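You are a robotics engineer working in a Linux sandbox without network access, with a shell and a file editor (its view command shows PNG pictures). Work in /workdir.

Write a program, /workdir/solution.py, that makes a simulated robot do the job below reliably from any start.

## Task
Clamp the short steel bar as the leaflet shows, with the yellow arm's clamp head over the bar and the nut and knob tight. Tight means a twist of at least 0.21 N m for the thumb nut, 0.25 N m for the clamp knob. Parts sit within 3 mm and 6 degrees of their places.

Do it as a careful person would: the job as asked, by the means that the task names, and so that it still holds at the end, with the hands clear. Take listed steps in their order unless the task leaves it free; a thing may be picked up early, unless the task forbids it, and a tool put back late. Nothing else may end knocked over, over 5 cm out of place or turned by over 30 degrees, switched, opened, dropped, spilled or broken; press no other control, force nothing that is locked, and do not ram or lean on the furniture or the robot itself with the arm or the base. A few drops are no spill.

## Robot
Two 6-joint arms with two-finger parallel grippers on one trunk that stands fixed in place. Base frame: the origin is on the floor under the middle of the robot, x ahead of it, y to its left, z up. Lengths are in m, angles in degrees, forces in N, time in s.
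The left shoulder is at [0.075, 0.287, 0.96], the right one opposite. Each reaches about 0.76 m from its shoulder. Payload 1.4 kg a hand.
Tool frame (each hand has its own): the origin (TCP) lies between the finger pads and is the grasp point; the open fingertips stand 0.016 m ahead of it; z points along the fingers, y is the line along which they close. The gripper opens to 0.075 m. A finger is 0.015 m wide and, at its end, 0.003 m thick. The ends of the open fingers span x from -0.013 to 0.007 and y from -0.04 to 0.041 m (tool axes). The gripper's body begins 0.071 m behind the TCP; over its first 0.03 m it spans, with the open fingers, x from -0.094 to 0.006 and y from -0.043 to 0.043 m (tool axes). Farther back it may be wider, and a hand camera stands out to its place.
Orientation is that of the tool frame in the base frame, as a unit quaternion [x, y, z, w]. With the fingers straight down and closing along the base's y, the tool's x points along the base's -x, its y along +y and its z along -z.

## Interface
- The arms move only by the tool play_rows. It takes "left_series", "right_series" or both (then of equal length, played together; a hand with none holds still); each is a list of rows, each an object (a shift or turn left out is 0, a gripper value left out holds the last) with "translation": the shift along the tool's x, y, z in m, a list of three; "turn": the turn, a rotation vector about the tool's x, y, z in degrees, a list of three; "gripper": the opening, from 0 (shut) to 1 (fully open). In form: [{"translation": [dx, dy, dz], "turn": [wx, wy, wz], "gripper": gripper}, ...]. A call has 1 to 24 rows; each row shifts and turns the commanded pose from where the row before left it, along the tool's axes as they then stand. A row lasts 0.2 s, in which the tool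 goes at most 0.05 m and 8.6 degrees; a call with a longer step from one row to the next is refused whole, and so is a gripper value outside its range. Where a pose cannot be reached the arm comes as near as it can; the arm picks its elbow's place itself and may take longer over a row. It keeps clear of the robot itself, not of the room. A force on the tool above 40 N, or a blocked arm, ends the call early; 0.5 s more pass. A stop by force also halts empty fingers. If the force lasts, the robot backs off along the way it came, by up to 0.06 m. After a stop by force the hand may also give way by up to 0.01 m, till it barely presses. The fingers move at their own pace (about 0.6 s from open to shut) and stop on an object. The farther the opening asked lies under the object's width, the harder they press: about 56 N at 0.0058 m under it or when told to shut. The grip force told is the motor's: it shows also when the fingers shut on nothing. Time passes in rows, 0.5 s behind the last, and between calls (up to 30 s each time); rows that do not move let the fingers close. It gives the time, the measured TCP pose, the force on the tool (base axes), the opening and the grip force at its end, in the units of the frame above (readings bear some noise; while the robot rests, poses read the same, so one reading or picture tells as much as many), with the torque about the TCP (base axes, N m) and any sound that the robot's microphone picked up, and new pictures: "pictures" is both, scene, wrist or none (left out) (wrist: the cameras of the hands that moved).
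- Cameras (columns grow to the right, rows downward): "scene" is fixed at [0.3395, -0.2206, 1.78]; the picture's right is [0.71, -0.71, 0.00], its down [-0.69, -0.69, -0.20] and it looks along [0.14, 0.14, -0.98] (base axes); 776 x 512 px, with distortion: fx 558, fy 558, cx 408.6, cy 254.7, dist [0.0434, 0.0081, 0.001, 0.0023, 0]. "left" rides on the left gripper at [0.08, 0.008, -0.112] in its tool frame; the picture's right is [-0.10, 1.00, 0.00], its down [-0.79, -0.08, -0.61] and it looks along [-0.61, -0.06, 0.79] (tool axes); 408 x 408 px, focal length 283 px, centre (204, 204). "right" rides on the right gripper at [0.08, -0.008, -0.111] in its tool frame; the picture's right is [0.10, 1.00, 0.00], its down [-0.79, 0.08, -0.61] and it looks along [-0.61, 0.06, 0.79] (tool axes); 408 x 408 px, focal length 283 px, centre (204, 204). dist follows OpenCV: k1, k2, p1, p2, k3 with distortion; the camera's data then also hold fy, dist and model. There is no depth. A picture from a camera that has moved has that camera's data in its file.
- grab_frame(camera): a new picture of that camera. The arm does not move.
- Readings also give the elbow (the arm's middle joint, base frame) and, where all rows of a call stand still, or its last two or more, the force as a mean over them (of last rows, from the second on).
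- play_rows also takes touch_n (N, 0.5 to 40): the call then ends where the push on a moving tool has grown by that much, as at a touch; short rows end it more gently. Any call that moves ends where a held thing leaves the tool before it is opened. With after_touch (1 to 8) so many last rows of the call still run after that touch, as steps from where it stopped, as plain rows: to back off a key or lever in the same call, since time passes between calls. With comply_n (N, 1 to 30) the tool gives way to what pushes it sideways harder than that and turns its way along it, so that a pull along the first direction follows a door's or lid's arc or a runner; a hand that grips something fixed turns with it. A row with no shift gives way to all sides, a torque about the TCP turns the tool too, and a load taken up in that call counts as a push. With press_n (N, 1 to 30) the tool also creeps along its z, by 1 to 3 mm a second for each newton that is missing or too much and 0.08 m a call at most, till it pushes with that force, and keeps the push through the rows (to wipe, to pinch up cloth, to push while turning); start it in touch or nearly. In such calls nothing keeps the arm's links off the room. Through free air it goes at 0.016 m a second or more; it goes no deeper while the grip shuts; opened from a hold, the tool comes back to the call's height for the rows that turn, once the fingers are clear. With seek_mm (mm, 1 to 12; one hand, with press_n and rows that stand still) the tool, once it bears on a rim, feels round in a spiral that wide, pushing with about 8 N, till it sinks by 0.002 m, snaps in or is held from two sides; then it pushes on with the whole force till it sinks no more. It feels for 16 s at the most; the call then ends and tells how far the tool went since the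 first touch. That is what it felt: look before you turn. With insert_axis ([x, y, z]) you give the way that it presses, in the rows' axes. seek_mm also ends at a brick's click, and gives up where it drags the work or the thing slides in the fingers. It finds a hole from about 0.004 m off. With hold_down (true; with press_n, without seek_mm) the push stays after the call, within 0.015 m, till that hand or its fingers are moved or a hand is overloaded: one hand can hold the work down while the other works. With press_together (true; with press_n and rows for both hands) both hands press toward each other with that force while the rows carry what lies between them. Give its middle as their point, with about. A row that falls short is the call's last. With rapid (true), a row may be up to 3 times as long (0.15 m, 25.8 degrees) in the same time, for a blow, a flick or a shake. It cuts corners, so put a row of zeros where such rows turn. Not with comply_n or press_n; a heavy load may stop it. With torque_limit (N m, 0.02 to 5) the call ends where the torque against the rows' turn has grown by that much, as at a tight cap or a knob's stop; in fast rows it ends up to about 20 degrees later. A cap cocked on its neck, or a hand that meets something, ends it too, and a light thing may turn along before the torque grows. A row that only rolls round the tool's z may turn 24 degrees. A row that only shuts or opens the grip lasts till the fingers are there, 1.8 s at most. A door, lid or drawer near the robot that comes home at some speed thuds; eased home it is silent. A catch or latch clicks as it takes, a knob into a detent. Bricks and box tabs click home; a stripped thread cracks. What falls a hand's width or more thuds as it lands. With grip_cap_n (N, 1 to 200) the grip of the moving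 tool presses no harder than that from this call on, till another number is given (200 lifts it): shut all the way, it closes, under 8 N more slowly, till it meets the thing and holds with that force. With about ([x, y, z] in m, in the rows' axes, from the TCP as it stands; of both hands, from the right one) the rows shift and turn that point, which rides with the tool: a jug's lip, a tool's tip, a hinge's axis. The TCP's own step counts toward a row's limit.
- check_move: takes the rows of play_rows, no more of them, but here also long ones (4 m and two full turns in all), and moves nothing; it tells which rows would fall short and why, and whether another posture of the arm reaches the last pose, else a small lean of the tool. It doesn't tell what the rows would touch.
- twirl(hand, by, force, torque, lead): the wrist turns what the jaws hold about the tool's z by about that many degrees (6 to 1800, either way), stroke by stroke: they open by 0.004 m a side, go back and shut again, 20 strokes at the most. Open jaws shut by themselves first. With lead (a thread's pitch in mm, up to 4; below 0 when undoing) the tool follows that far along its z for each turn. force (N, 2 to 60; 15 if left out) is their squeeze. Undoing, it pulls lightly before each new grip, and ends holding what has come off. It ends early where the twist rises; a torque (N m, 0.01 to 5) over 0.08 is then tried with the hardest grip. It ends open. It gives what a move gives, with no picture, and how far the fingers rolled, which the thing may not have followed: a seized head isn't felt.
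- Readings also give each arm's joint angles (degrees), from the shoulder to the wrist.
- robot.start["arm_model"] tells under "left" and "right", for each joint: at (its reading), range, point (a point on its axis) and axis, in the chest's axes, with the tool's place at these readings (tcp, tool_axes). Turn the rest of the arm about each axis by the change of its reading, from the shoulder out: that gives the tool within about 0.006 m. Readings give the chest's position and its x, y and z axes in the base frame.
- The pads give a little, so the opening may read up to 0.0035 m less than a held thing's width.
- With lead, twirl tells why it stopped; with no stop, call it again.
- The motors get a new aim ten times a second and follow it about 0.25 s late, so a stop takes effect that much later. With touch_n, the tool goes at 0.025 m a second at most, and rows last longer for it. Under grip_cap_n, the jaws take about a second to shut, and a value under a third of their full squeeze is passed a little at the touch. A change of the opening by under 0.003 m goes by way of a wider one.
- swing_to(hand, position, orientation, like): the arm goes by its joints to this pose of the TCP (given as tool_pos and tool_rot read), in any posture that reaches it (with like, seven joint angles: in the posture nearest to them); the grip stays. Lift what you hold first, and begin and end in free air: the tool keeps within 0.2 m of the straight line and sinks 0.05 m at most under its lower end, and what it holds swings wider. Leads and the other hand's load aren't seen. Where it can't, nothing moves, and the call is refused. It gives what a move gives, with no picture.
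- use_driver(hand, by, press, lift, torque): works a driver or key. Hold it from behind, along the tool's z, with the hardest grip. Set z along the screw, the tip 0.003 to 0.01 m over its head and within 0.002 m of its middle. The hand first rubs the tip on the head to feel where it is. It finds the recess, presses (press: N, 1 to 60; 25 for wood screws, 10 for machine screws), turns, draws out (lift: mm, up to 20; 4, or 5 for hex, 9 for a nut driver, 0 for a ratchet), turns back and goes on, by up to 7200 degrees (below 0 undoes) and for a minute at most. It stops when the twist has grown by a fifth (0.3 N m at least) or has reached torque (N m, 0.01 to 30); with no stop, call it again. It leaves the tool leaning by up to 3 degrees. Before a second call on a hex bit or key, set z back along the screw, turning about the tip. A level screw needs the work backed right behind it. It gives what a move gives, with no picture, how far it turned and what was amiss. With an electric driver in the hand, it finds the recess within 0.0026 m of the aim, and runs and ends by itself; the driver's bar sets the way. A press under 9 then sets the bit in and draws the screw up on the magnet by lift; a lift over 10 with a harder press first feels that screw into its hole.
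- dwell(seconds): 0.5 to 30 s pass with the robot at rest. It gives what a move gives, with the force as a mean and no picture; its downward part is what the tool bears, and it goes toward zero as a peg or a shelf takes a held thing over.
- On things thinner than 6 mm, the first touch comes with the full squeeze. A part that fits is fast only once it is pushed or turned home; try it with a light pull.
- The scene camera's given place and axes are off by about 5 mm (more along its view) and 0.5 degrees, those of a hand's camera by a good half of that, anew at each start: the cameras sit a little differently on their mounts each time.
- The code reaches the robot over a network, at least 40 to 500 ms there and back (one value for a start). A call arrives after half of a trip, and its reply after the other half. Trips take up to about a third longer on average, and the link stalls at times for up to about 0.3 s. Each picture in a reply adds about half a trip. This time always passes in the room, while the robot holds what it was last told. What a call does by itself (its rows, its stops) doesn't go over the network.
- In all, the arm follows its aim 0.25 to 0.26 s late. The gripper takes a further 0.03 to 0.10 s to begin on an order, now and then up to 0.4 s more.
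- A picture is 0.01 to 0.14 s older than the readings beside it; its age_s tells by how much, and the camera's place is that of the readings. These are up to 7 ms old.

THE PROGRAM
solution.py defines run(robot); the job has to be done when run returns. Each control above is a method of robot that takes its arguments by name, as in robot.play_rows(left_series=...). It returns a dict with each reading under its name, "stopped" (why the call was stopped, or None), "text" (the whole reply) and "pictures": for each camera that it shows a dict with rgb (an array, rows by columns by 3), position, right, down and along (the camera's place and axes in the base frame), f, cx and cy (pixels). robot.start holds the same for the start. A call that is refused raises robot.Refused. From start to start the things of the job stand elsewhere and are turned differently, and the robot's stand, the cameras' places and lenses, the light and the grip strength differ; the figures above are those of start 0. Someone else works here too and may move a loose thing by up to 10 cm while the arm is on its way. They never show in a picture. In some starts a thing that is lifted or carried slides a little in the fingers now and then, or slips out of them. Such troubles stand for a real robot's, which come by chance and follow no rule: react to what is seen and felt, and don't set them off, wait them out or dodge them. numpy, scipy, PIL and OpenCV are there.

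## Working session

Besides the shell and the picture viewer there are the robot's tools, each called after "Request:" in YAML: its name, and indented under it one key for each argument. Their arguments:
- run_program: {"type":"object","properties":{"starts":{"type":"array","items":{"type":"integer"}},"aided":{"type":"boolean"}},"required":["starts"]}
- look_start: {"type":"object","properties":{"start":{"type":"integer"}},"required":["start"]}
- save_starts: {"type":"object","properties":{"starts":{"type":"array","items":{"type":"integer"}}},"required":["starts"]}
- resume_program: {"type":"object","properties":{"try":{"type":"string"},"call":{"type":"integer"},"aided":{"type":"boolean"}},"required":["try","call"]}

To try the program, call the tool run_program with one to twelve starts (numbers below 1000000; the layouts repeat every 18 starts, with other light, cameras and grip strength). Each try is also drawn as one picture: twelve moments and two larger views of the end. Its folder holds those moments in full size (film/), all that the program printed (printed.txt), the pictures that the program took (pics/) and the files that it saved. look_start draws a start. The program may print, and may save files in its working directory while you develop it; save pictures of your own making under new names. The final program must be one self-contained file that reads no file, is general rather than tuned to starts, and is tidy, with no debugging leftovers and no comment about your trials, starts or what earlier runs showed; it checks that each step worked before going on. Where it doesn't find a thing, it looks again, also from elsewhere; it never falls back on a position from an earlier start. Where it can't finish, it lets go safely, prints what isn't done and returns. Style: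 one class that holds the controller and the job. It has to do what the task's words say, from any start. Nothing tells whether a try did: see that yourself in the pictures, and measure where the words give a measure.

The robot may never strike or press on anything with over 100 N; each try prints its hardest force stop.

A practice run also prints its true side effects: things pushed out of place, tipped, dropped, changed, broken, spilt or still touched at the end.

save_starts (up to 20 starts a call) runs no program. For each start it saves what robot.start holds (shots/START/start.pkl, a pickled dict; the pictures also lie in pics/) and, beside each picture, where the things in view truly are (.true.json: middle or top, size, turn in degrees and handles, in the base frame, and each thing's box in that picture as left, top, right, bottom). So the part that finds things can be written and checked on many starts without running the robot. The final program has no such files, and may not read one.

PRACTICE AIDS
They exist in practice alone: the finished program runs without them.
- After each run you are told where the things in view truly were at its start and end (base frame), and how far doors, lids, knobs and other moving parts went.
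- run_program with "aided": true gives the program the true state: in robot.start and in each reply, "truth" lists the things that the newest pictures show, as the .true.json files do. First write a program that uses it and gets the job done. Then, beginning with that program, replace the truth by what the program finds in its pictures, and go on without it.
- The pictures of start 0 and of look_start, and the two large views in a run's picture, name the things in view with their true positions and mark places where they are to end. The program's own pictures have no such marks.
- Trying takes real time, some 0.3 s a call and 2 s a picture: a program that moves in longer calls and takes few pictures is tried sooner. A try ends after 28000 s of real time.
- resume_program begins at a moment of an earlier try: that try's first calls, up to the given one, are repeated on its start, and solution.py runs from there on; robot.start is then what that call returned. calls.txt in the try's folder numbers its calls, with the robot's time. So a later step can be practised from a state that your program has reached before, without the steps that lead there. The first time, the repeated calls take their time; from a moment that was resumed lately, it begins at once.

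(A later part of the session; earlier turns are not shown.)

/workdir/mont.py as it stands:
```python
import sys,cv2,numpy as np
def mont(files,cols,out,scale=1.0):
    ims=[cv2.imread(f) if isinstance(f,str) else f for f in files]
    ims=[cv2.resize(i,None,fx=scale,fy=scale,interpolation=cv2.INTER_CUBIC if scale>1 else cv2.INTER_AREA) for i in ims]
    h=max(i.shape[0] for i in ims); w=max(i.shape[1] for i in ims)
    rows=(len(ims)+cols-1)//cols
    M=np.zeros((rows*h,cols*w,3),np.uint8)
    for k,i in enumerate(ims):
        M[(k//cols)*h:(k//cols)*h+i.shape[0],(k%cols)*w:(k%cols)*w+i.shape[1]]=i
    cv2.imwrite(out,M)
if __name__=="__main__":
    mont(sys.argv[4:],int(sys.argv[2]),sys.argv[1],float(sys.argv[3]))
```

```bash
cd /workdir; python3 -c "
import cv2,numpy as np
im=cv2.imread('shots/6/pics/000_scene.png')
src=np.float32([[465,3],[659,107],[567,265],[406,151]]); dst=np.float32([[0,0],[1400,0],[1400,1100],[0,1100]])
cv2.imwrite('v/a.png',cv2.warpPerspective(im,cv2.getPerspectiveTransform(src,dst),(1400,1100),flags=cv2.INTER_LANCZOS4))
"; grep -h -o '{"name": "[^"]*leaflet[^}]*}' shots/*/pics/*.true.json | sort | uniq | head -30
```

```text
{"name": "leaflet", "centre": [0.531, 0.299, 0.873], "size": [0.42, 0.193, 0.265], "yaw": -48.0, "tilt": 0, "foot_top_z": [0.74, 1.005], "box": [220, 117, 408, 408]}
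{"name": "leaflet", "centre": [0.531, 0.299, 0.873], "size": [0.42, 0.193, 0.265], "yaw": -48.0, "tilt": 0, "foot_top_z": [0.74, 1.005], "box": [395, -10, 614, 236]}
{"name": "leaflet", "centre": [0.531, 0.299, 0.873], "size": [0.42, 0.193, 0.265], "yaw": -48.0, "tilt": 0, "foot_top_z": [0.74, 1.005]}
{"name": "leaflet", "centre": [0.589, 0.274, 0.873], "size": [0.42, 0.193, 0.265], "yaw": -52.0, "tilt": 0, "foot_top_z": [0.74, 1.005], "box": [179, 116, 408, 408]}
{"name": "leaflet", "centre": [0.589, 0.274, 0.873], "size": [0.42, 0.193, 0.265], "yaw": -52.0, "tilt": 0, "foot_top_z": [0.74, 1.005], "box": [332, 222, 408, 408]}
{"name": "leaflet", "centre": [0.589, 0.274, 0.873], "size": [0.42, 0.193, 0.265], "yaw": -52.0, "tilt": 0, "foot_top_z": [0.74, 1.005], "box": [426, -17, 725, 221]}
{"name": "leaflet", "centre": [0.593, 0.25, 0.873], "size": [0.42, 0.193, 0.265], "yaw": -45.0, "tilt": 0, "foot_top_z": [0.74, 1.005], "box": [182, 101, 408, 408]}
{"name": "leaflet", "centre": [0.593, 0.25, 0.873], "size": [0.42, 0.193, 0.265], "yaw": -45.0, "tilt": 0, "foot_top_z": [0.74, 1.005], "box": [182, 168, 345, 323]}
{"name": "leaflet", "centre": [0.593, 0.25, 0.873], "size": [0.42, 0.193, 0.265], "yaw": -45.0, "tilt": 0, "foot_top_z": [0.74, 1.005], "box": [387, 286, 408, 339]}
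{"name": "leaflet", "centre": [0.595, 0.488, 0.873], "size": [0.42, 0.193, 0.265], "yaw": -53.0, "tilt": 0, "foot_top_z": [0.74, 1.005], "box": [166, 23, 401, 169]}
{"name": "leaflet", "centre": [0.595, 0.488, 0.873], "size": [0.42, 0.193, 0.265], "yaw": -53.0, "tilt": 0, "foot_top_z": [0.74, 1.005], "box": [188, 115, 408, 408]}
{"name": "leaflet", "centre": [0.595, 0.488, 0.873], "size": [0.42, 0.193, 0.265], "yaw": -53.0, "tilt": 0, "foot_top_z": [0.74, 1.005]}
{"name": "leaflet", "centre": [0.608, 0.319, 0.873], "size": [0.42, 0.193, 0.265], "yaw": -49.0, "tilt": 0, "foot_top_z": [0.74, 1.005], "box": [161, 110, 408, 392]}
{"name": "leaflet", "centre": [0.608, 0.319, 0.873], "size": [0.42, 0.193, 0.265], "yaw": -49.0, "tilt": 0, "foot_top_z": [0.74, 1.005], "box": [328, 57, 511, 218]}
{"name": "leaflet", "centre": [0.608, 0.319, 0.873], "size": [0.42, 0.193, 0.265], "yaw": -49.0, "tilt": 0, "foot_top_z": [0.74, 1.005]}
{"name": "leaflet", "centre": [0.635, 0.292, 0.873], "size": [0.42, 0.193, 0.265], "yaw": -50.0, "tilt": 0, "foot_top_z": [0.74, 1.005], "box": [201, 146, 408, 408]}
{"name": "leaflet", "centre": [0.635, 0.292, 0.873], "size": [0.42, 0.193, 0.265], "yaw": -50.0, "tilt": 0, "foot_top_z": [0.74, 1.005], "box": [274, 5, 500, 154]}
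{"name": "leaflet", "centre": [0.635, 0.292, 0.873], "size": [0.42, 0.193, 0.265], "yaw": -50.0, "tilt": 0, "foot_top_z": [0.74, 1.005], "box": [348, 269, 408, 408]}
{"name": "leaflet", "centre": [0.641, 0.237, 0.873], "size": [0.42, 0.193, 0.265], "yaw": -37.0, "tilt": 0, "foot_top_z": [0.74, 1.005], "box": [176, 144, 408, 408]}
{"name": "leaflet", "centre": [0.641, 0.237, 0.873], "size": [0.42, 0.193, 0.265], "yaw": -37.0, "tilt": 0, "foot_top_z": [0.74, 1.005], "box": [333, 242, 408, 408]}
{"name": "leaflet", "centre": [0.641, 0.237, 0.873], "size": [0.42, 0.193, 0.265], "yaw": -37.0, "tilt": 0, "foot_top_z": [0.74, 1.005], "box": [443, -18, 702, 217]}
{"name": "leaflet", "centre": [0.657, 0.298, 0.873], "size": [0.42, 0.193, 0.265], "yaw": -55.0, "tilt": 0, "foot_top_z": [0.74, 1.005], "box": [183, 171, 408, 408]}
{"name": "leaflet", "centre": [0.657, 0.298, 0.873], "size": [0.42, 0.193, 0.265], "yaw": -55.0, "tilt": 0, "foot_top_z": [0.74, 1.005], "box": [405, 2, 661, 267]}
{"name": "leaflet", "centre": [0.657, 0.298, 0.873], "size": [0.42, 0.193, 0.265], "yaw": -55.0, "tilt": 0, "foot_top_z": [0.74, 1.005]}
{"name": "leaflet", "centre": [0.679, 0.231, 0.873], "size": [0.42, 0.193, 0.265], "yaw": -52.0, "tilt": 0, "foot_top_z": [0.74, 1.005], "box": [139, 171, 406, 400]}
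{"name": "leaflet", "centre": [0.679, 0.231, 0.873], "size": [0.42, 0.193, 0.265], "yaw": -52.0, "tilt": 0, "foot_top_z": [0.74, 1.005], "box": [365, -17, 626, 188]}
{"name": "leaflet", "centre": [0.679, 0.231, 0.873], "size": [0.42, 0.193, 0.265], "yaw": -52.0, "tilt": 0, "foot_top_z": [0.74, 1.005], "box": [377, 286, 408, 395]}
```

View /workdir/v/a.png

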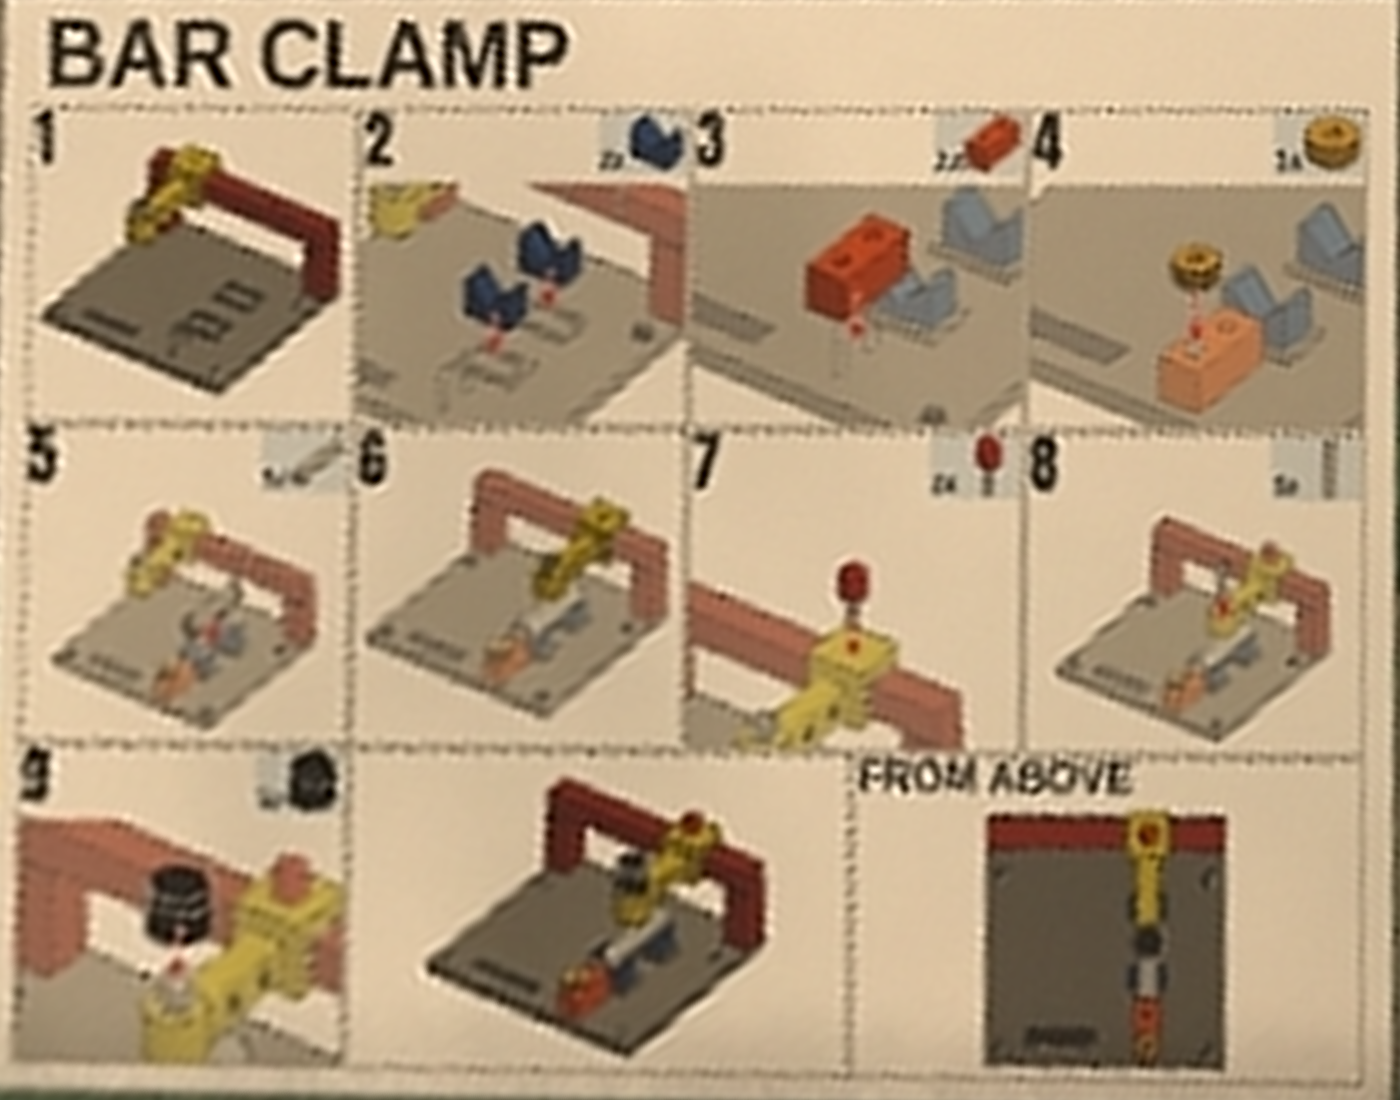

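Request:
look_start:
  start: 6

```text
clock: 0.0
left_tool_pos: [0.3048, 0.135, 1.0024]
left_tool_rot: [0.001, 1.0, -0.004, 0.001]
left_wrist_force: [-0.5, 0.4, 0.6]
left_moment: [0.01, 0.01, 0.0]
left_width: 0.0751
left_grip_force: 0.0
left_joint angles: [29.5, 13.3, 0.0, 84.6, 81.8, 89.6, 29.4]
left_elbow: [0.1328, 0.2592, 1.2159]
right_tool_pos: [0.2735, -0.4526, 1.0005]
right_tool_rot: [0.001, 1.0, -0.007, -0.001]
right_wrist_force: [1.2, -0.8, -0.1]
right_moment: [0.02, -0.01, 0.01]
right_width: 0.0748
right_grip_force: 0.1
right_joint angles: [-30.3, 5.8, 0.0, 93.9, 80.1, 90.7, -30.1]
right_elbow: [0.0996, -0.3237, 1.2192]
chest position: [-0.0, 0.0002, 0.96]
chest axes: [[1.0, 0.0002, 0.0], [-0.0002, 1.0, 0.0], [0.0, 0.0, 1.0]]
pictures: runs/002_start6/pics/000_scene.png, runs/002_start6/pics/000_right.png, runs/002_start6/pics/000_left.png
```

```bash
cd /workdir; cat > base.py <<'E'
import numpy as np, pickle, os, time
from scipy.spatial.transform import Rotation as Rot
np.set_printoptions(precision=4,suppress=True,linewidth=160)
def toolR(az,tilt,roll=0):
    """fingers lean by tilt toward azimuth az (deg), then roll about tool z"""
    R0=np.array([[-1,0,0],[0,1,0],[0,0,-1.]])
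    return Rot.from_euler('z',az,degrees=True).as_matrix()@Rot.from_euler('y',-tilt,degrees=True).as_matrix()@R0@Rot.from_euler('z',roll,degrees=True).as_matrix()
class X:
    def __init__(s,robot):
        s.r=robot; s.last=robot.start; s.log=[]
        s.cmd={h:s.pose(h) for h in('left','right')}
    def pose(s,h):
        return np.array(s.last[h+'_tool_pos']),Rot.from_quat(s.last[h+'_tool_rot']).as_matrix()
    def rows(s,h,p,R,g=None,step=0.03,ang=7,hold=2):
        p0,R0=s.cmd[h]
        rv=Rot.from_matrix(R0.T@R).as_rotvec()
        n=int(max(1,np.ceil(np.linalg.norm(p-p0)/step),np.ceil(np.degrees(np.linalg.norm(rv))/ang)))
        out=[]
        for k in range(n):
            Rk=R0@Rot.from_rotvec(rv*k/n).as_matrix()
            d={'translation':list(map(float,Rk.T@(p-p0)/n)),'turn':list(map(float,np.degrees(rv)/n))}
            if g is not None: d['gripper']=g
            out.append(d)
        return out+[{'translation':[0,0,0]}]*hold
    def go(s,h,p,R,g=None,pic='wrist',step=0.03,ang=7,hold=2,tag='',**kw):
        p=np.array(p,float); rows=s.rows(h,p,R,g,step,ang,hold)
        while rows:
            a,rows=rows[:24],rows[24:]
            s.last=s.r.play_rows(**{h+'_series':a},pictures=pic if not rows else 'none',**kw)
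            if s.last['stopped']: print('STOP',s.last['stopped']); break
        s.cmd[h]=(p,R)
        pm,Rm=s.pose(h)
        print(tag,h,'t',s.last['clock'],'cmd',p,'err',(pm-p)*1e3,'rot',Rot.from_matrix(Rm@R.T).as_rotvec(degrees=True).round(2),'F',s.last[h+'_wrist_force'],'q',s.last[h+'_joint angles'],'w',s.last[h+'_width'])
        s.log.append(dict(s.last,tag=tag,hand=h,cmd=(p,R)))
        return s.last
    def save(s,n='log.pkl'):
        pickle.dump(s.log,open(n,'wb'))
E
cat > e.py <<'E'
def run(robot):
    print(os.getcwd(),os.listdir('.'),os.path.exists('/workdir/base.py'),os.cpu_count())
    x=X(robot)
    print(robot.start['truth'])
    for k in range(3):
        r=robot.play_rows(left_series=[{'translation':[0,0,0]}]*3); print(r['clock'],r['left_tool_pos'])
    print(r['text']); print(r.keys())
    # leaflet
    n=np.array([np.cos(np.radians(35)),np.sin(np.radians(35)),0]); a=np.array([n[1],-n[0],0])
    c=np.array([0.657,0.298,0.873])
    for du in (-0.12,0,0.12):
        for dz,dn in((0.02,-0.10),(-0.04,-0.14)):
            x.go('left',c+a*du+n*dn+[0,0,0.03+dz],toolR(35,45),tag='leaf')
    x.go('left',[0.3,0.35,1.0],toolR(0,0))
    x.go('right',[0.35,-0.2,1.0],toolR(20,0))
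    for p,az,t in (([0.40,-0.08,0.92],30,0),([0.42,-0.08,0.86],30,10),([0.45,-0.08,0.82],45,10),([0.5,-0.05,0.92],45,25),([0.5,-0.2,0.88],10,20),([0.5,-0.2,0.83],10,20)):
        x.go('right',p,toolR(az,t),tag='fix')
    print(x.last['truth'])
    x.save()
E
cat base.py e.py > solution.py
```

```text
(no output)
```

Request:
run_program:
  starts: [6]
  aided: true

```text
start 6: the program ran to its end; ended at 33 s after 17 calls; force stops 0; side effects: none; picture: runs/003_start6/film.png
truly, at the start (base frame, m): vee block middle [0.229, 0.135, 0.755], turned 22.0 degrees; vee block middle [0.381, 0.255, 0.755], turned -44.0 degrees; end stop middle [0.32, 0.312, 0.753], turned -50.0 degrees; short steel bar middle [0.326, 0.148, 0.76], turned -45.0 degrees; index pin middle [0.601, -0.141, 0.767], turned -45.0 degrees; small ram middle [0.644, -0.184, 0.776], turned -45.0 degrees; thumb nut middle [0.523, -0.185, 0.748], turned 153.0 degrees; clamp knob middle [0.688, -0.262, 0.754], turned 59.0 degrees; small clamp arm middle [0.447, 0.108, 0.832], slid to 0.0 (shut 0.0, open 0.164); leaflet middle [0.657, 0.298, 0.873], turned -55.0 degrees
truly, at the end (base frame, m): vee block middle [0.229, 0.135, 0.755], turned 22.0 degrees; vee block middle [0.381, 0.255, 0.755], turned -44.0 degrees; end stop middle [0.32, 0.312, 0.753], turned -50.0 degrees; short steel bar middle [0.326, 0.148, 0.76], turned -45.0 degrees; index pin middle [0.601, -0.141, 0.767], turned -45.0 degrees; small ram middle [0.644, -0.184, 0.776], turned -45.0 degrees; thumb nut middle [0.523, -0.185, 0.748], turned 153.0 degrees; clamp knob middle [0.688, -0.262, 0.754], turned 59.0 degrees; small clamp arm middle [0.447, 0.108, 0.832], slid to 0.0 (shut 0.0,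 open 0.164); leaflet middle [0.657, 0.298, 0.873], turned -55.0 degrees
truly, parts that move: small clamp arm slides from 0 (shut) to 164 (open) mm: 0 at the start, 0 to 0 on the way, 0 at the end
  -0.5] rot [ 0.04 -0.23 -0.08] F [-4.8, -1.7, -3.0] q [19.1, 17.7, 0.0, 79.5, 82.5, 90.0, -0.9] w 0.0748
fix right t 24.3 cmd [ 0.4  -0.08  0.92] err [-0.7 -1.6  2.3] rot [ 0.11  0.03 -0.09] F [-3.3, -2.3, 0.4] q [32.4, 41.6, 0.0, 61.0, 77.4, 89.9, 2.5] w 0.0748
fix right t 25.9 cmd [ 0.42 -0.08  0.86] err [-1.   3.2 -3.6] rot [-0.05  0.84 -0.08] F [5.1, 4.3, 1.1] q [31.6, 38.5, 0.0, 80.4, 52.0, 89.9, 1.9] w 0.0748
fix right t 27.6 cmd [ 0.45 -0.08  0.82] err [-4.2 -0.1  4.8] rot [-0.61 -0.06 -0.31] F [-4.6, -3.3, 0.5] q [30.4, 45.0, 0.0, 76.6, 48.9, 88.1, -14.3] w 0.0748
fix right t 29.4 cmd [ 0.5  -0.05  0.92] err [-2.3  0.  -9.3] rot [-0.66  0.74 -0.04] F [-1.7, -0.4, -2.6] q [28.9, 42.0, 0.0, 63.5, 51.4, 83.6, -14.7] w 0.0748
fix right t 31.7 cmd [ 0.5  -0.2   0.88] err [-1.1  2.8 -5.1] rot [0.25 0.72 0.77] F [6.4, 1.2, -0.2] q [13.1, 34.2, 0.0, 83.8, 42.7, 90.5, 2.4] w 0.0748
fix right t 33.1 cmd [ 0.5  -0.2   0.83] err [3.  2.7 7.3] rot [ 0.54 -0.79  0.57] F [-0.2, 0.8, 1.6] q [13.0, 36.3, 0.0, 89.6, 33.2, 90.5, 2.4] w 0.0748
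[{'name': 'vee block', 'centre': [0.229, 0.135, 0.755], 'size': [0.045, 0.025, 0.03], 'yaw': 22.0, 'tilt': 0, 'foot_top_z': [0.74, 0.77]}, {'name': 'vee block', 'centre': [0.381, 0.255, 0.755], 'size': [0.045, 0.025, 0.03], 'yaw': -44.0, 'tilt': 0, 'foot_top_z': [0.74, 0.77]}, {'name': 'end stop', 'centre': [0.32, 0.312, 0.753], 'size': [0.028, 0.064, 0.026], 'yaw': -50.0, 'tilt': 0, 'foot_top_z': [0.74, 0.766]}, {'name': 'short steel bar', 'centre': [0.326, 0.148, 0.76], 'size': [0.025, 0.12, 0.025], 'yaw': -45.0, 'tilt': 4, 'foot_top_z': [0.747, 0.774]}, {'name': 'index pin', 'centre': [0.601, -0.141, 0.767], 'size': [0.022, 0.022, 0.05], 'yaw': -45.0, 'tilt': 0, 'foot_top_z': [0.742, 0.792]}, {'name': 'small ram', 'centre': [0.644, -0.184, 0.776], 'size': [0.014, 0.014, 0.072], 'yaw': -45.0, 'tilt': 0, 'foot_top_z': [0.74, 0.812]}, {'name': 'thumb nut', 'centre': [0.523, -0.185, 0.748], 'size': [0.028, 0.028, 0.015], 'yaw': 153.0, 'tilt': 0, 'foot_top_z': [0.74, 0.755]}, {'name': 'clamp knob', 'centre': [0.688, -0.262, 0.754], 'size': [0.04, 0.04, 0.028], 'yaw': 59.0, 'tilt': 0, 'foot_top_z': [0.74, 0.769]}, {'name': 'small clamp arm', 'centre': [0.447, 0.108, 0.832], 'handles': [[0.438, 0.099, 0.832]], 'moves': 'slides', 'axis': [0.71, -0.71, 0.0], 'now': 0.0, 'shut_open': [0.0, 0.164]}, {'name': 'leaflet', 'centre': [0.657, 0.298, 0.873], 'size': [0.42, 0.193, 0.265], 'yaw': -55.0, 'tilt': 0, 'foot_top_z': [0.74, 1.005]}]
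```

```bash
cd /workdir; ls -R runs/003_start6 | head -70; cut -c1-400 runs/003_start6/printed.txt | head -50; cat runs/003_start6/calls.txt | cut -c1-200 | head; python3 mont.py v/a.png 3 1.3 runs/003_start6/pics/00[1-6]_left.png
```

```text
runs/003_start6:
calls.txt
film
film.png
log.pkl
pics
printed.txt
solution.py

runs/003_start6/film:
00_0s.png
01_7s.png
02_7s.png
03_12s.png
04_12s.png
05_19s.png
06_19s.png
07_24s.png
08_24s.png
09_30s.png
10_30s.png
11_33s.png

runs/003_start6/pics:
000_left.json
000_left.png
000_right.json
000_right.png
000_scene.json
000_scene.png
004_left.json
004_left.png
006_left.json
006_left.png
007_left.json
007_left.png
008_left.json
008_left.png
010_left.json
010_left.png
011_left.json
011_left.png
012_left.json
012_left.png
014_right.json
014_right.png
015_right.json
015_right.png
017_right.json
017_right.png
018_right.json
018_right.png
019_right.json
019_right.png
021_right.json
021_right.png
022_right.json
022_right.png
/workdir/runs/003_start6 ['.link', 'solution.py', 'printed.txt', 'pics'] True 2
[{'name': 'vee block', 'centre': [0.229, 0.135, 0.755], 'size': [0.045, 0.025, 0.03], 'yaw': 22.0, 'tilt': 0, 'foot_top_z': [0.74, 0.77]}, {'name': 'vee block', 'centre': [0.381, 0.255, 0.755], 'size': [0.045, 0.025, 0.03], 'yaw': -44.0, 'tilt': 0, 'foot_top_z': [0.74, 0.77]}, {'name': 'end stop', 'centre': [0.32, 0.312, 0.753], 'size': [0.028, 0.064, 0.026], 'yaw': -50.0, 'tilt': 0, 'foot_top_z':
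1.2 [0.305, 0.1351, 1.0024]
2.4 [0.305, 0.1351, 1.0024]
3.6 [0.305, 0.1351, 1.0025]
clock: 3.6
left_tool_pos: [0.305, 0.1351, 1.0025]
left_tool_rot: [0.0, 1.0, -0.005, 0.001]
left_wrist_force: [0.1, 0.6, 0.0]
left_mean force: [-0.01, 0.11, 0.1]
left_moment: [0.02, 0.0, -0.02]
left_width: 0.0751
left_grip_force: 0.0
left_joint angles: [29.5, 13.3, 0.0, 84.6, 81.8, 89.5, 29.4]
left_elbow: [0.1328, 0.2592, 1.2159]
right_tool_pos: [0.2735, -0.4526, 1.0005]
right_tool_rot: [0.001, 1.0, -0.007, -0.001]
right_wrist_force: [0.3, 0.0, 0.0]
right_mean force: [0.36, -0.13, -0.11]
right_moment: [-0.03, 0.03, 0.02]
right_width: 0.0748
right_grip_force: 0.1
right_joint angles: [-30.3, 5.8, 0.0, 93.9, 80.1, 90.8, -30.1]
right_elbow: [0.0996, -0.3237, 1.2192]
left joints allow a turn about the tool's z of: [150.0, -90.0]
chest position: [-0.0, 0.0002, 0.96]
chest axes: [[1.0, 0.0, 0.0], [0.0, 1.0, 0.0], [0.0, 0.0, 1.0]]
dict_keys(['stopped', 'text', 'clock', 'left_tool_pos', 'left_tool_rot', 'left_wrist_force', 'left_mean force', 'left_moment', 'left_width', 'left_grip_force', 'left_joint angles', 'left_elbow', 'right_tool_pos', 'right_tool_rot', 'right_wrist_force', 'right_mean force', 'right_moment', 'right_width', 'right_grip_force', 'right_joint angles', 'right_elbow', "left joints allow a turn about the tool
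leaf left t 6.6 cmd [0.5063 0.3389 0.923 ] err [ 2.2444 -3.2406  6.    ] rot [-0.5  -0.99 -0.58] F [1.1, -0.9, 2.5] q [1.8, 15.1, 0.0, 107.3, 17.8, 114.3, 27.8] w 0.0751
leaf left t 8.3 cmd [0.4735 0.316  0.863 ] err [2.6105 0.4025 4.2   ] rot [-0.41 -0.52 -0.2 ] F [-1.4, 0.5, 1.1] q [5.3, 15.4, 0.0, 122.2, 4.5, 116.8, 31.0] w 0.0751
leaf left t 10.4 cmd [0.5751 0.2406 0.923 ] err [-4.4848 -1.2424  1.5   ] rot [-0.59 -0.3  -0.25] F [-6.3, 2.7, -1.3] q [13.9, 32.8, 0.0, 81.8, 31.7, 121.7, 39.1] w 0.0751
leaf left t 12.0 cmd [0.5423 0.2177 0.863 ] err [ 1.3813 -0.2993  2.1   ] rot [-0.63 -0.16 -0.26] F [2.1, 1.1, 1.4] q [17.6, 33.1, 0.0, 95.0, 20.4, 123.6, 42.8] w 0.0751
leaf left t 13.7 cmd [0.6439 0.1423 0.923 ] err [-6.814   4.6559  1.7   ] rot [-1.   -1.19 -0.17] F [-6.5, 1.8, -1.1] q [21.6, 66.7, 0.0, 20.4, 62.7, 125.7, 47.2] w 0.0751
leaf left t 15.3 cmd [0.6111 0.1194 0.863 ] err [-12.2479   7.5989 -21.1   ] rot [ 0.43  2.11 -0.18] F [13.1, -7.1, -0.7] q [25.3, 58.1, 0.0, 54.6, 43.1, 127.3, 51.2] w 0.0751
 left t 19.2 cmd [0.3  0.35 1.  ] err [-7.7  6.  -8. ] rot [0.11 0.23 0.11] F [1.7, -0.8, -0.8] q [-11.4, 2.3, 0.0, 99.5, 78.3, 90.1, -11.3] w 0.0751
 right t 22.1 cmd [ 0.35 -0.2   1.  ] err [ 1.4  0.  -0.5] rot [ 0.04 -0.23 -0.08] F [-4.8, -1.7, -3.0] q [19.1, 17.7, 0.0, 79.5, 82.5, 90.0, -0.9] w 0.0748
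fix right t 24.3 cmd [ 0.4  -0.08  0.92] err [-0.7 -1.6  2.3] rot [ 0.11  0.03 -0.09] F [-3.3, -2.3, 0.4] q [32.4, 41.6, 0.0, 61.0, 77.4, 89.9, 2.5] w 0.0748
fix right t 25.9 cmd [ 0.42 -0.08  0.86] err [-1.   3.2 -3.6] rot [-0.05  0.84 -0.08] F [5.1, 4.3, 1.1] q [31.6, 38.5, 0.0, 80.4, 52.0, 89.9, 1.9] w 0.0748
fix right t 27.6 cmd [ 0.45 -0.08  0.82] err [-4.2 -0.1  4.8] rot [-0.61 -0.06 -0.31] F [-4.6, -3.3, 0.5] q [30.4, 45.0, 0.0, 76.6, 48.9, 88.1, -14.3] w 0.0748
fix right t 29.4 cmd [ 0.5  -0.05  0.92] err [-2.3  0.  -9.3] rot [-0.66  0.74 -0.04] F [-1.7, -0.4, -2.6] q [28.9, 42.0, 0.0, 63.5, 51.4, 83.6, -14.7] w 0.0748
fix right t 31.7 cmd [ 0.5  -0.2   0.88] err [-1.1  2.8 -5.1] rot [0.25 0.72 0.77] F [6.4, 1.2, -0.2] q [13.1, 34.2, 0.0, 83.8, 42.7, 90.5, 2.4] w 0.0748
fix right t 33.1 cmd [ 0.5  -0.2   0.83] err [3.  2.7 7.3] rot [ 0.54 -0.79  0.57] F [-0.2, 0.8, 1.6] q [13.0, 36.3, 0.0, 89.6, 33.2, 90.5, 2.4] w 0.0748
[{'name': 'vee block', 'centre': [0.229, 0.135, 0.755], 'size': [0.045, 0.025, 0.03], 'yaw': 22.0, 'tilt': 0, 'foot_top_z': [0.74, 0.77]}, {'name': 'vee block', 'centre': [0.381, 0.255, 0.755], 'size': [0.045, 0.025, 0.03], 'yaw': -44.0, 'tilt': 0, 'foot_top_z': [0.74, 0.77]}, {'name': 'end stop', 'centre': [0.32, 0.312, 0.753], 'size': [0.028, 0.064, 0.026], 'yaw': -50.0, 'tilt': 0, 'foot_top_z':
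1 1.2 s play_rows
2 2.4 s play_rows
3 3.6 s play_rows
4 6.6 s play_rows
5 8.3 s play_rows
6 10.4 s play_rows
7 12.0 s play_rows
8 13.7 s play_rows
9 15.3 s play_rows
10 19.2 s play_rows
```

View /workdir/runs/003_start6/film.png

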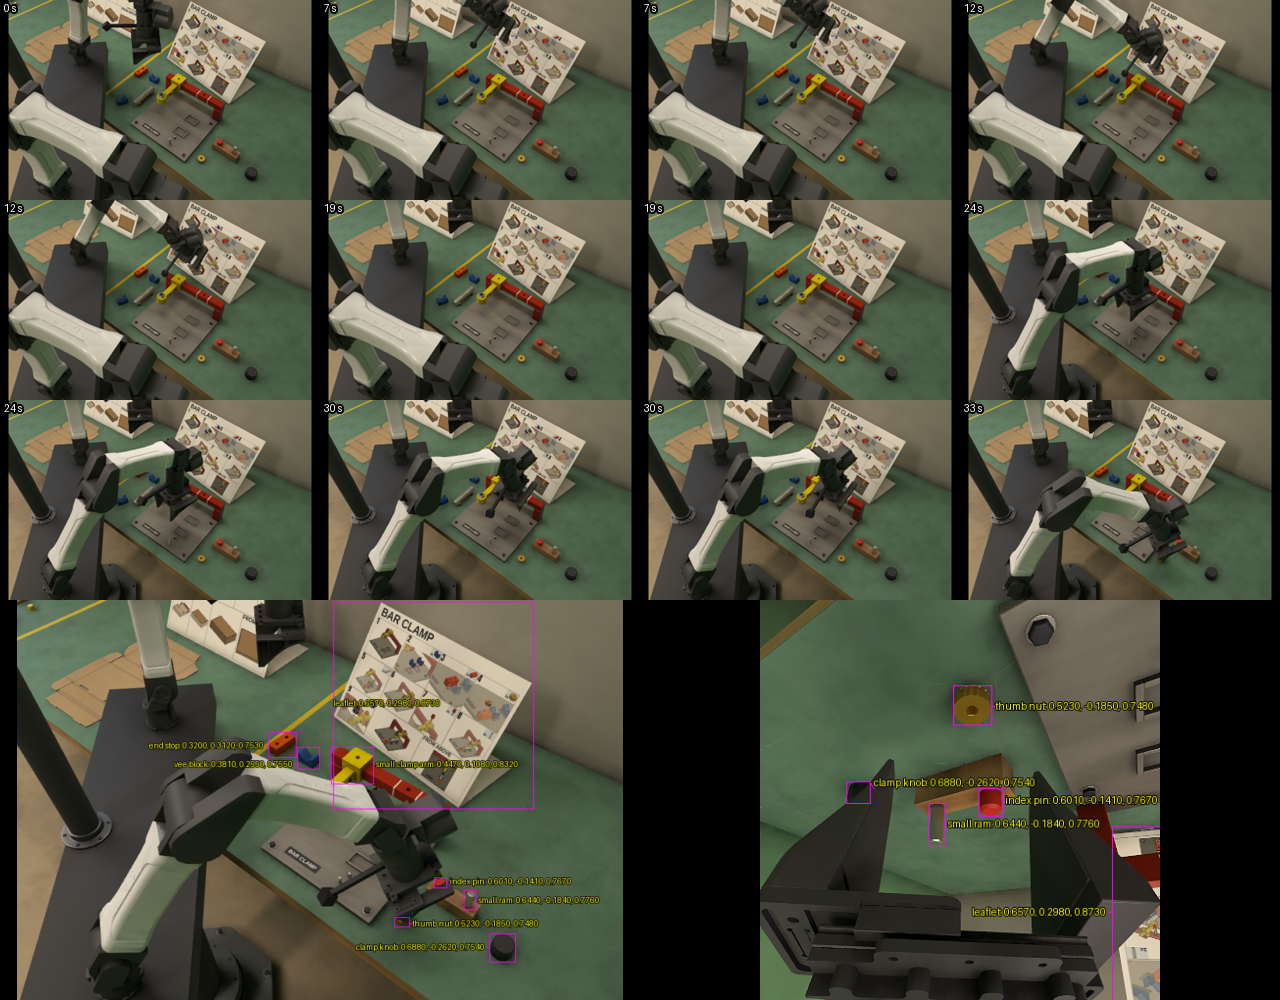

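```bash
cd /workdir; python3 -c "
import cv2,glob
from mont import mont
mont([cv2.imread(f)[::-1,::-1] for f in sorted(glob.glob('runs/003_start6/pics/*left.png'))[1:7]],3,'v/a.png',1.3)
mont([cv2.imread(f)[::-1,::-1] for f in sorted(glob.glob('runs/003_start6/pics/*right.png'))[2:8]],3,'v/b.png',1.3)
"
```

```text
(no output)
```

View /workdir/v/a.png

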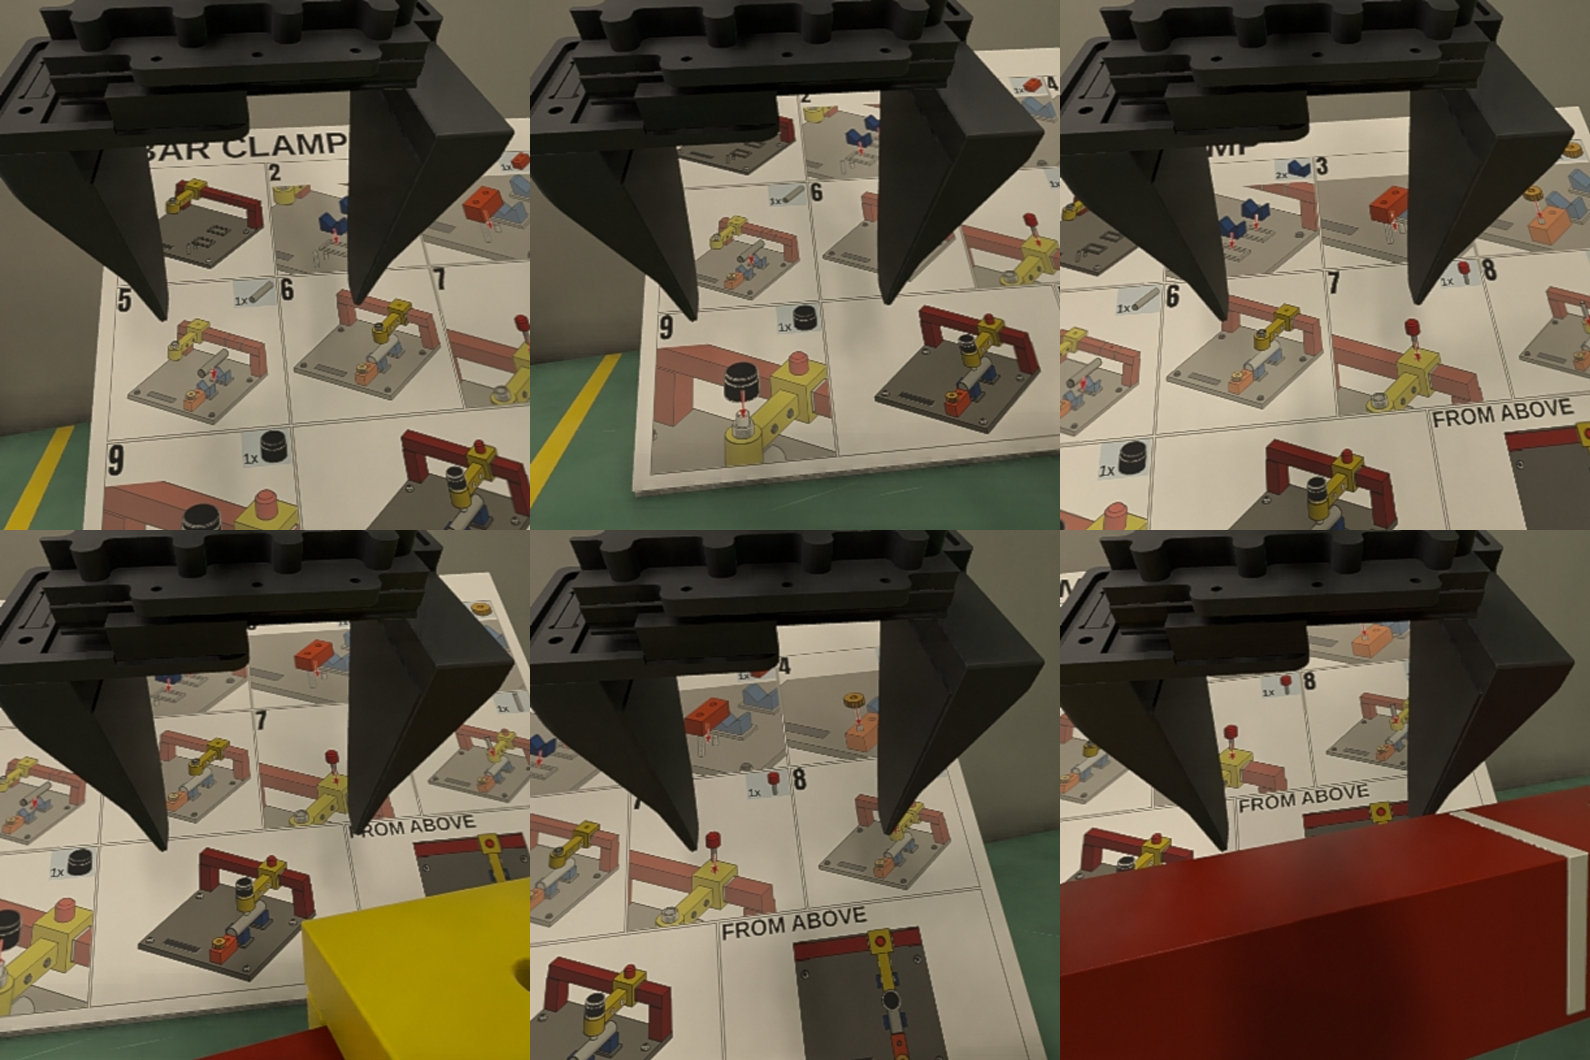

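View /workdir/v/b.png

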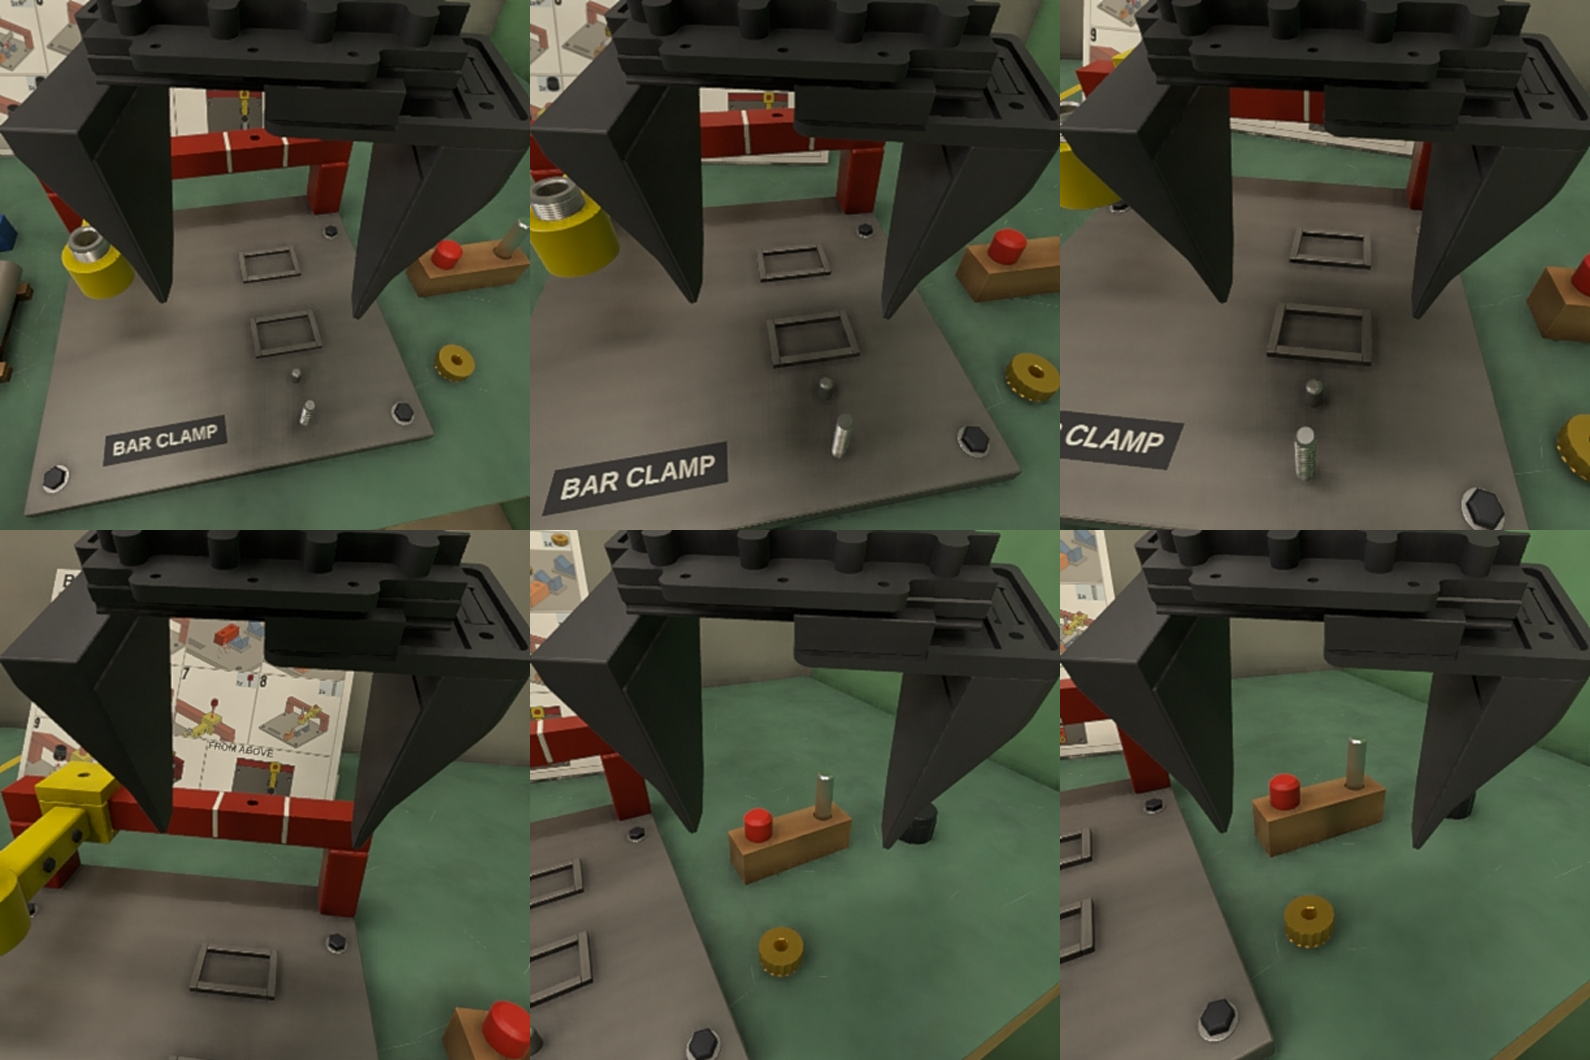

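```bash
cd /workdir; cat > rect.py <<'E'
import pickle,json,numpy as np,cv2
def proj(p,X):
    R=np.array([p['right'],p['down'],p['along']]); c=(X-p['position'])@R.T
    x,y=c[...,0]/c[...,2],c[...,1]/c[...,2]
    if 'dist' in p:
        k1,k2,p1,p2,k3=p['dist']; r2=x*x+y*y; f=1+k1*r2+k2*r2*r2+k3*r2**3
        x,y=x*f+2*p1*x*y+p2*(r2+2*x*x),y*f+p1*(r2+2*y*y)+2*p2*x*y
    return np.stack([p['f']*x+p['cx']-.5,p.get('fy',p['f'])*y+p['cy']-.5],-1)
def rect(p,o,ang,z,ur=(-160,400),vr=(-260,100),s=2.5):
    a=np.array([np.cos(np.radians(ang)),np.sin(np.radians(ang)),0]); b=np.array([-a[1],a[0],0])
    U,V=np.meshgrid(np.arange(ur[0],ur[1],1/s),np.arange(vr[1],vr[0],-1/s))
    X=np.array([o[0],o[1],z])+U[...,None]*a/1e3+V[...,None]*b/1e3
    m=proj(p,X).astype(np.float32)
    im=cv2.remap(p['rgb'][...,::-1],m[...,0],m[...,1],cv2.INTER_CUBIC)
    im=np.ascontiguousarray(im)
    for u in range(ur[0],ur[1],20):
        cv2.putText(im,str(u),(int((u-ur[0])*s)-8,12),0,.35,(255,255,255))
        for v in range(vr[0],vr[1],20):
            cv2.circle(im,(int((u-ur[0])*s),int((vr[1]-v)*s)),1,(255,255,0),-1)
    for v in range(vr[0],vr[1],20): cv2.putText(im,str(v),(0,int((vr[1]-v)*s)+4),0,.35,(255,255,255))
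    return im
if __name__=='__main__':
    d=pickle.load(open('shots/6/start.pkl','rb'))
    cv2.imwrite('v/a.png',rect(d['pictures']['scene'],(0.447,0.108),-45,0.748))
E
python3 rect.py
```

```text
(no output)
```

View /workdir/v/a.png

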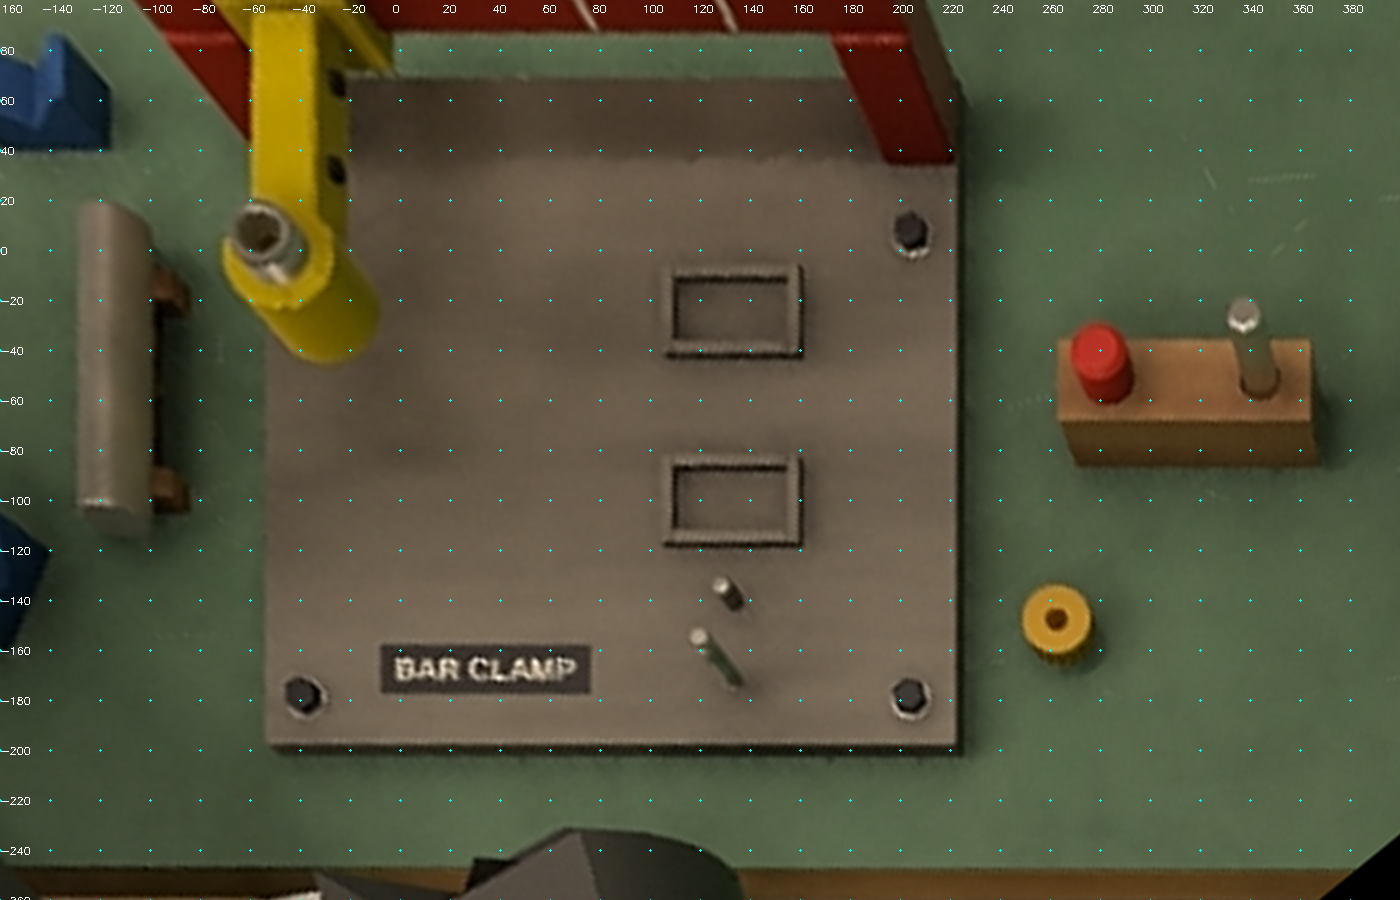

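```bash
cd /workdir; cat > g.py <<'E'
import pickle,numpy as np,cv2
from rect import proj
from mont import mont
from scipy.spatial.transform import Rotation as Rot
out=[]
for s,h in((16,'right'),(14,'right'),(2,'left'),(6,'left'),(17,'left'),(13,'right')):
    d=pickle.load(open(f'shots/{s}/start.pkl','rb')); p=d['pictures']['scene']
    R=Rot.from_quat(d[h+'_tool_rot']).as_matrix(); t=np.array(d[h+'_tool_pos'])
    c=proj(p,t+R@[-0.01,0,-0.09]); k=2.2
    im=cv2.warpAffine(p['rgb'][...,::-1],np.array([[k,0,260-k*c[0]],[0,k,260-k*c[1]]]),(520,520),flags=cv2.INTER_CUBIC)
    im=(255*(im/255.)**0.55).astype(np.uint8)
    for X in([0,0,0],[0.08,0,-0.112],[0,0.04,0.016],[0,-0.04,0.016],[-0.094,.043,-0.071],[-0.094,-.043,-0.071],[0.006,.043,-0.071],[0.006,-.043,-0.071],[-0.044,0,-0.166],[-0.044,0,-0.24]):
        q=(proj(p,t+R@X)-c)*k+260; cv2.circle(im,tuple(q.astype(int)),3,(0,0,255),-1)
    out.append(im)
mont(out,3,'v/a.png')
E
python3 g.py
```

```text
(no output)
```

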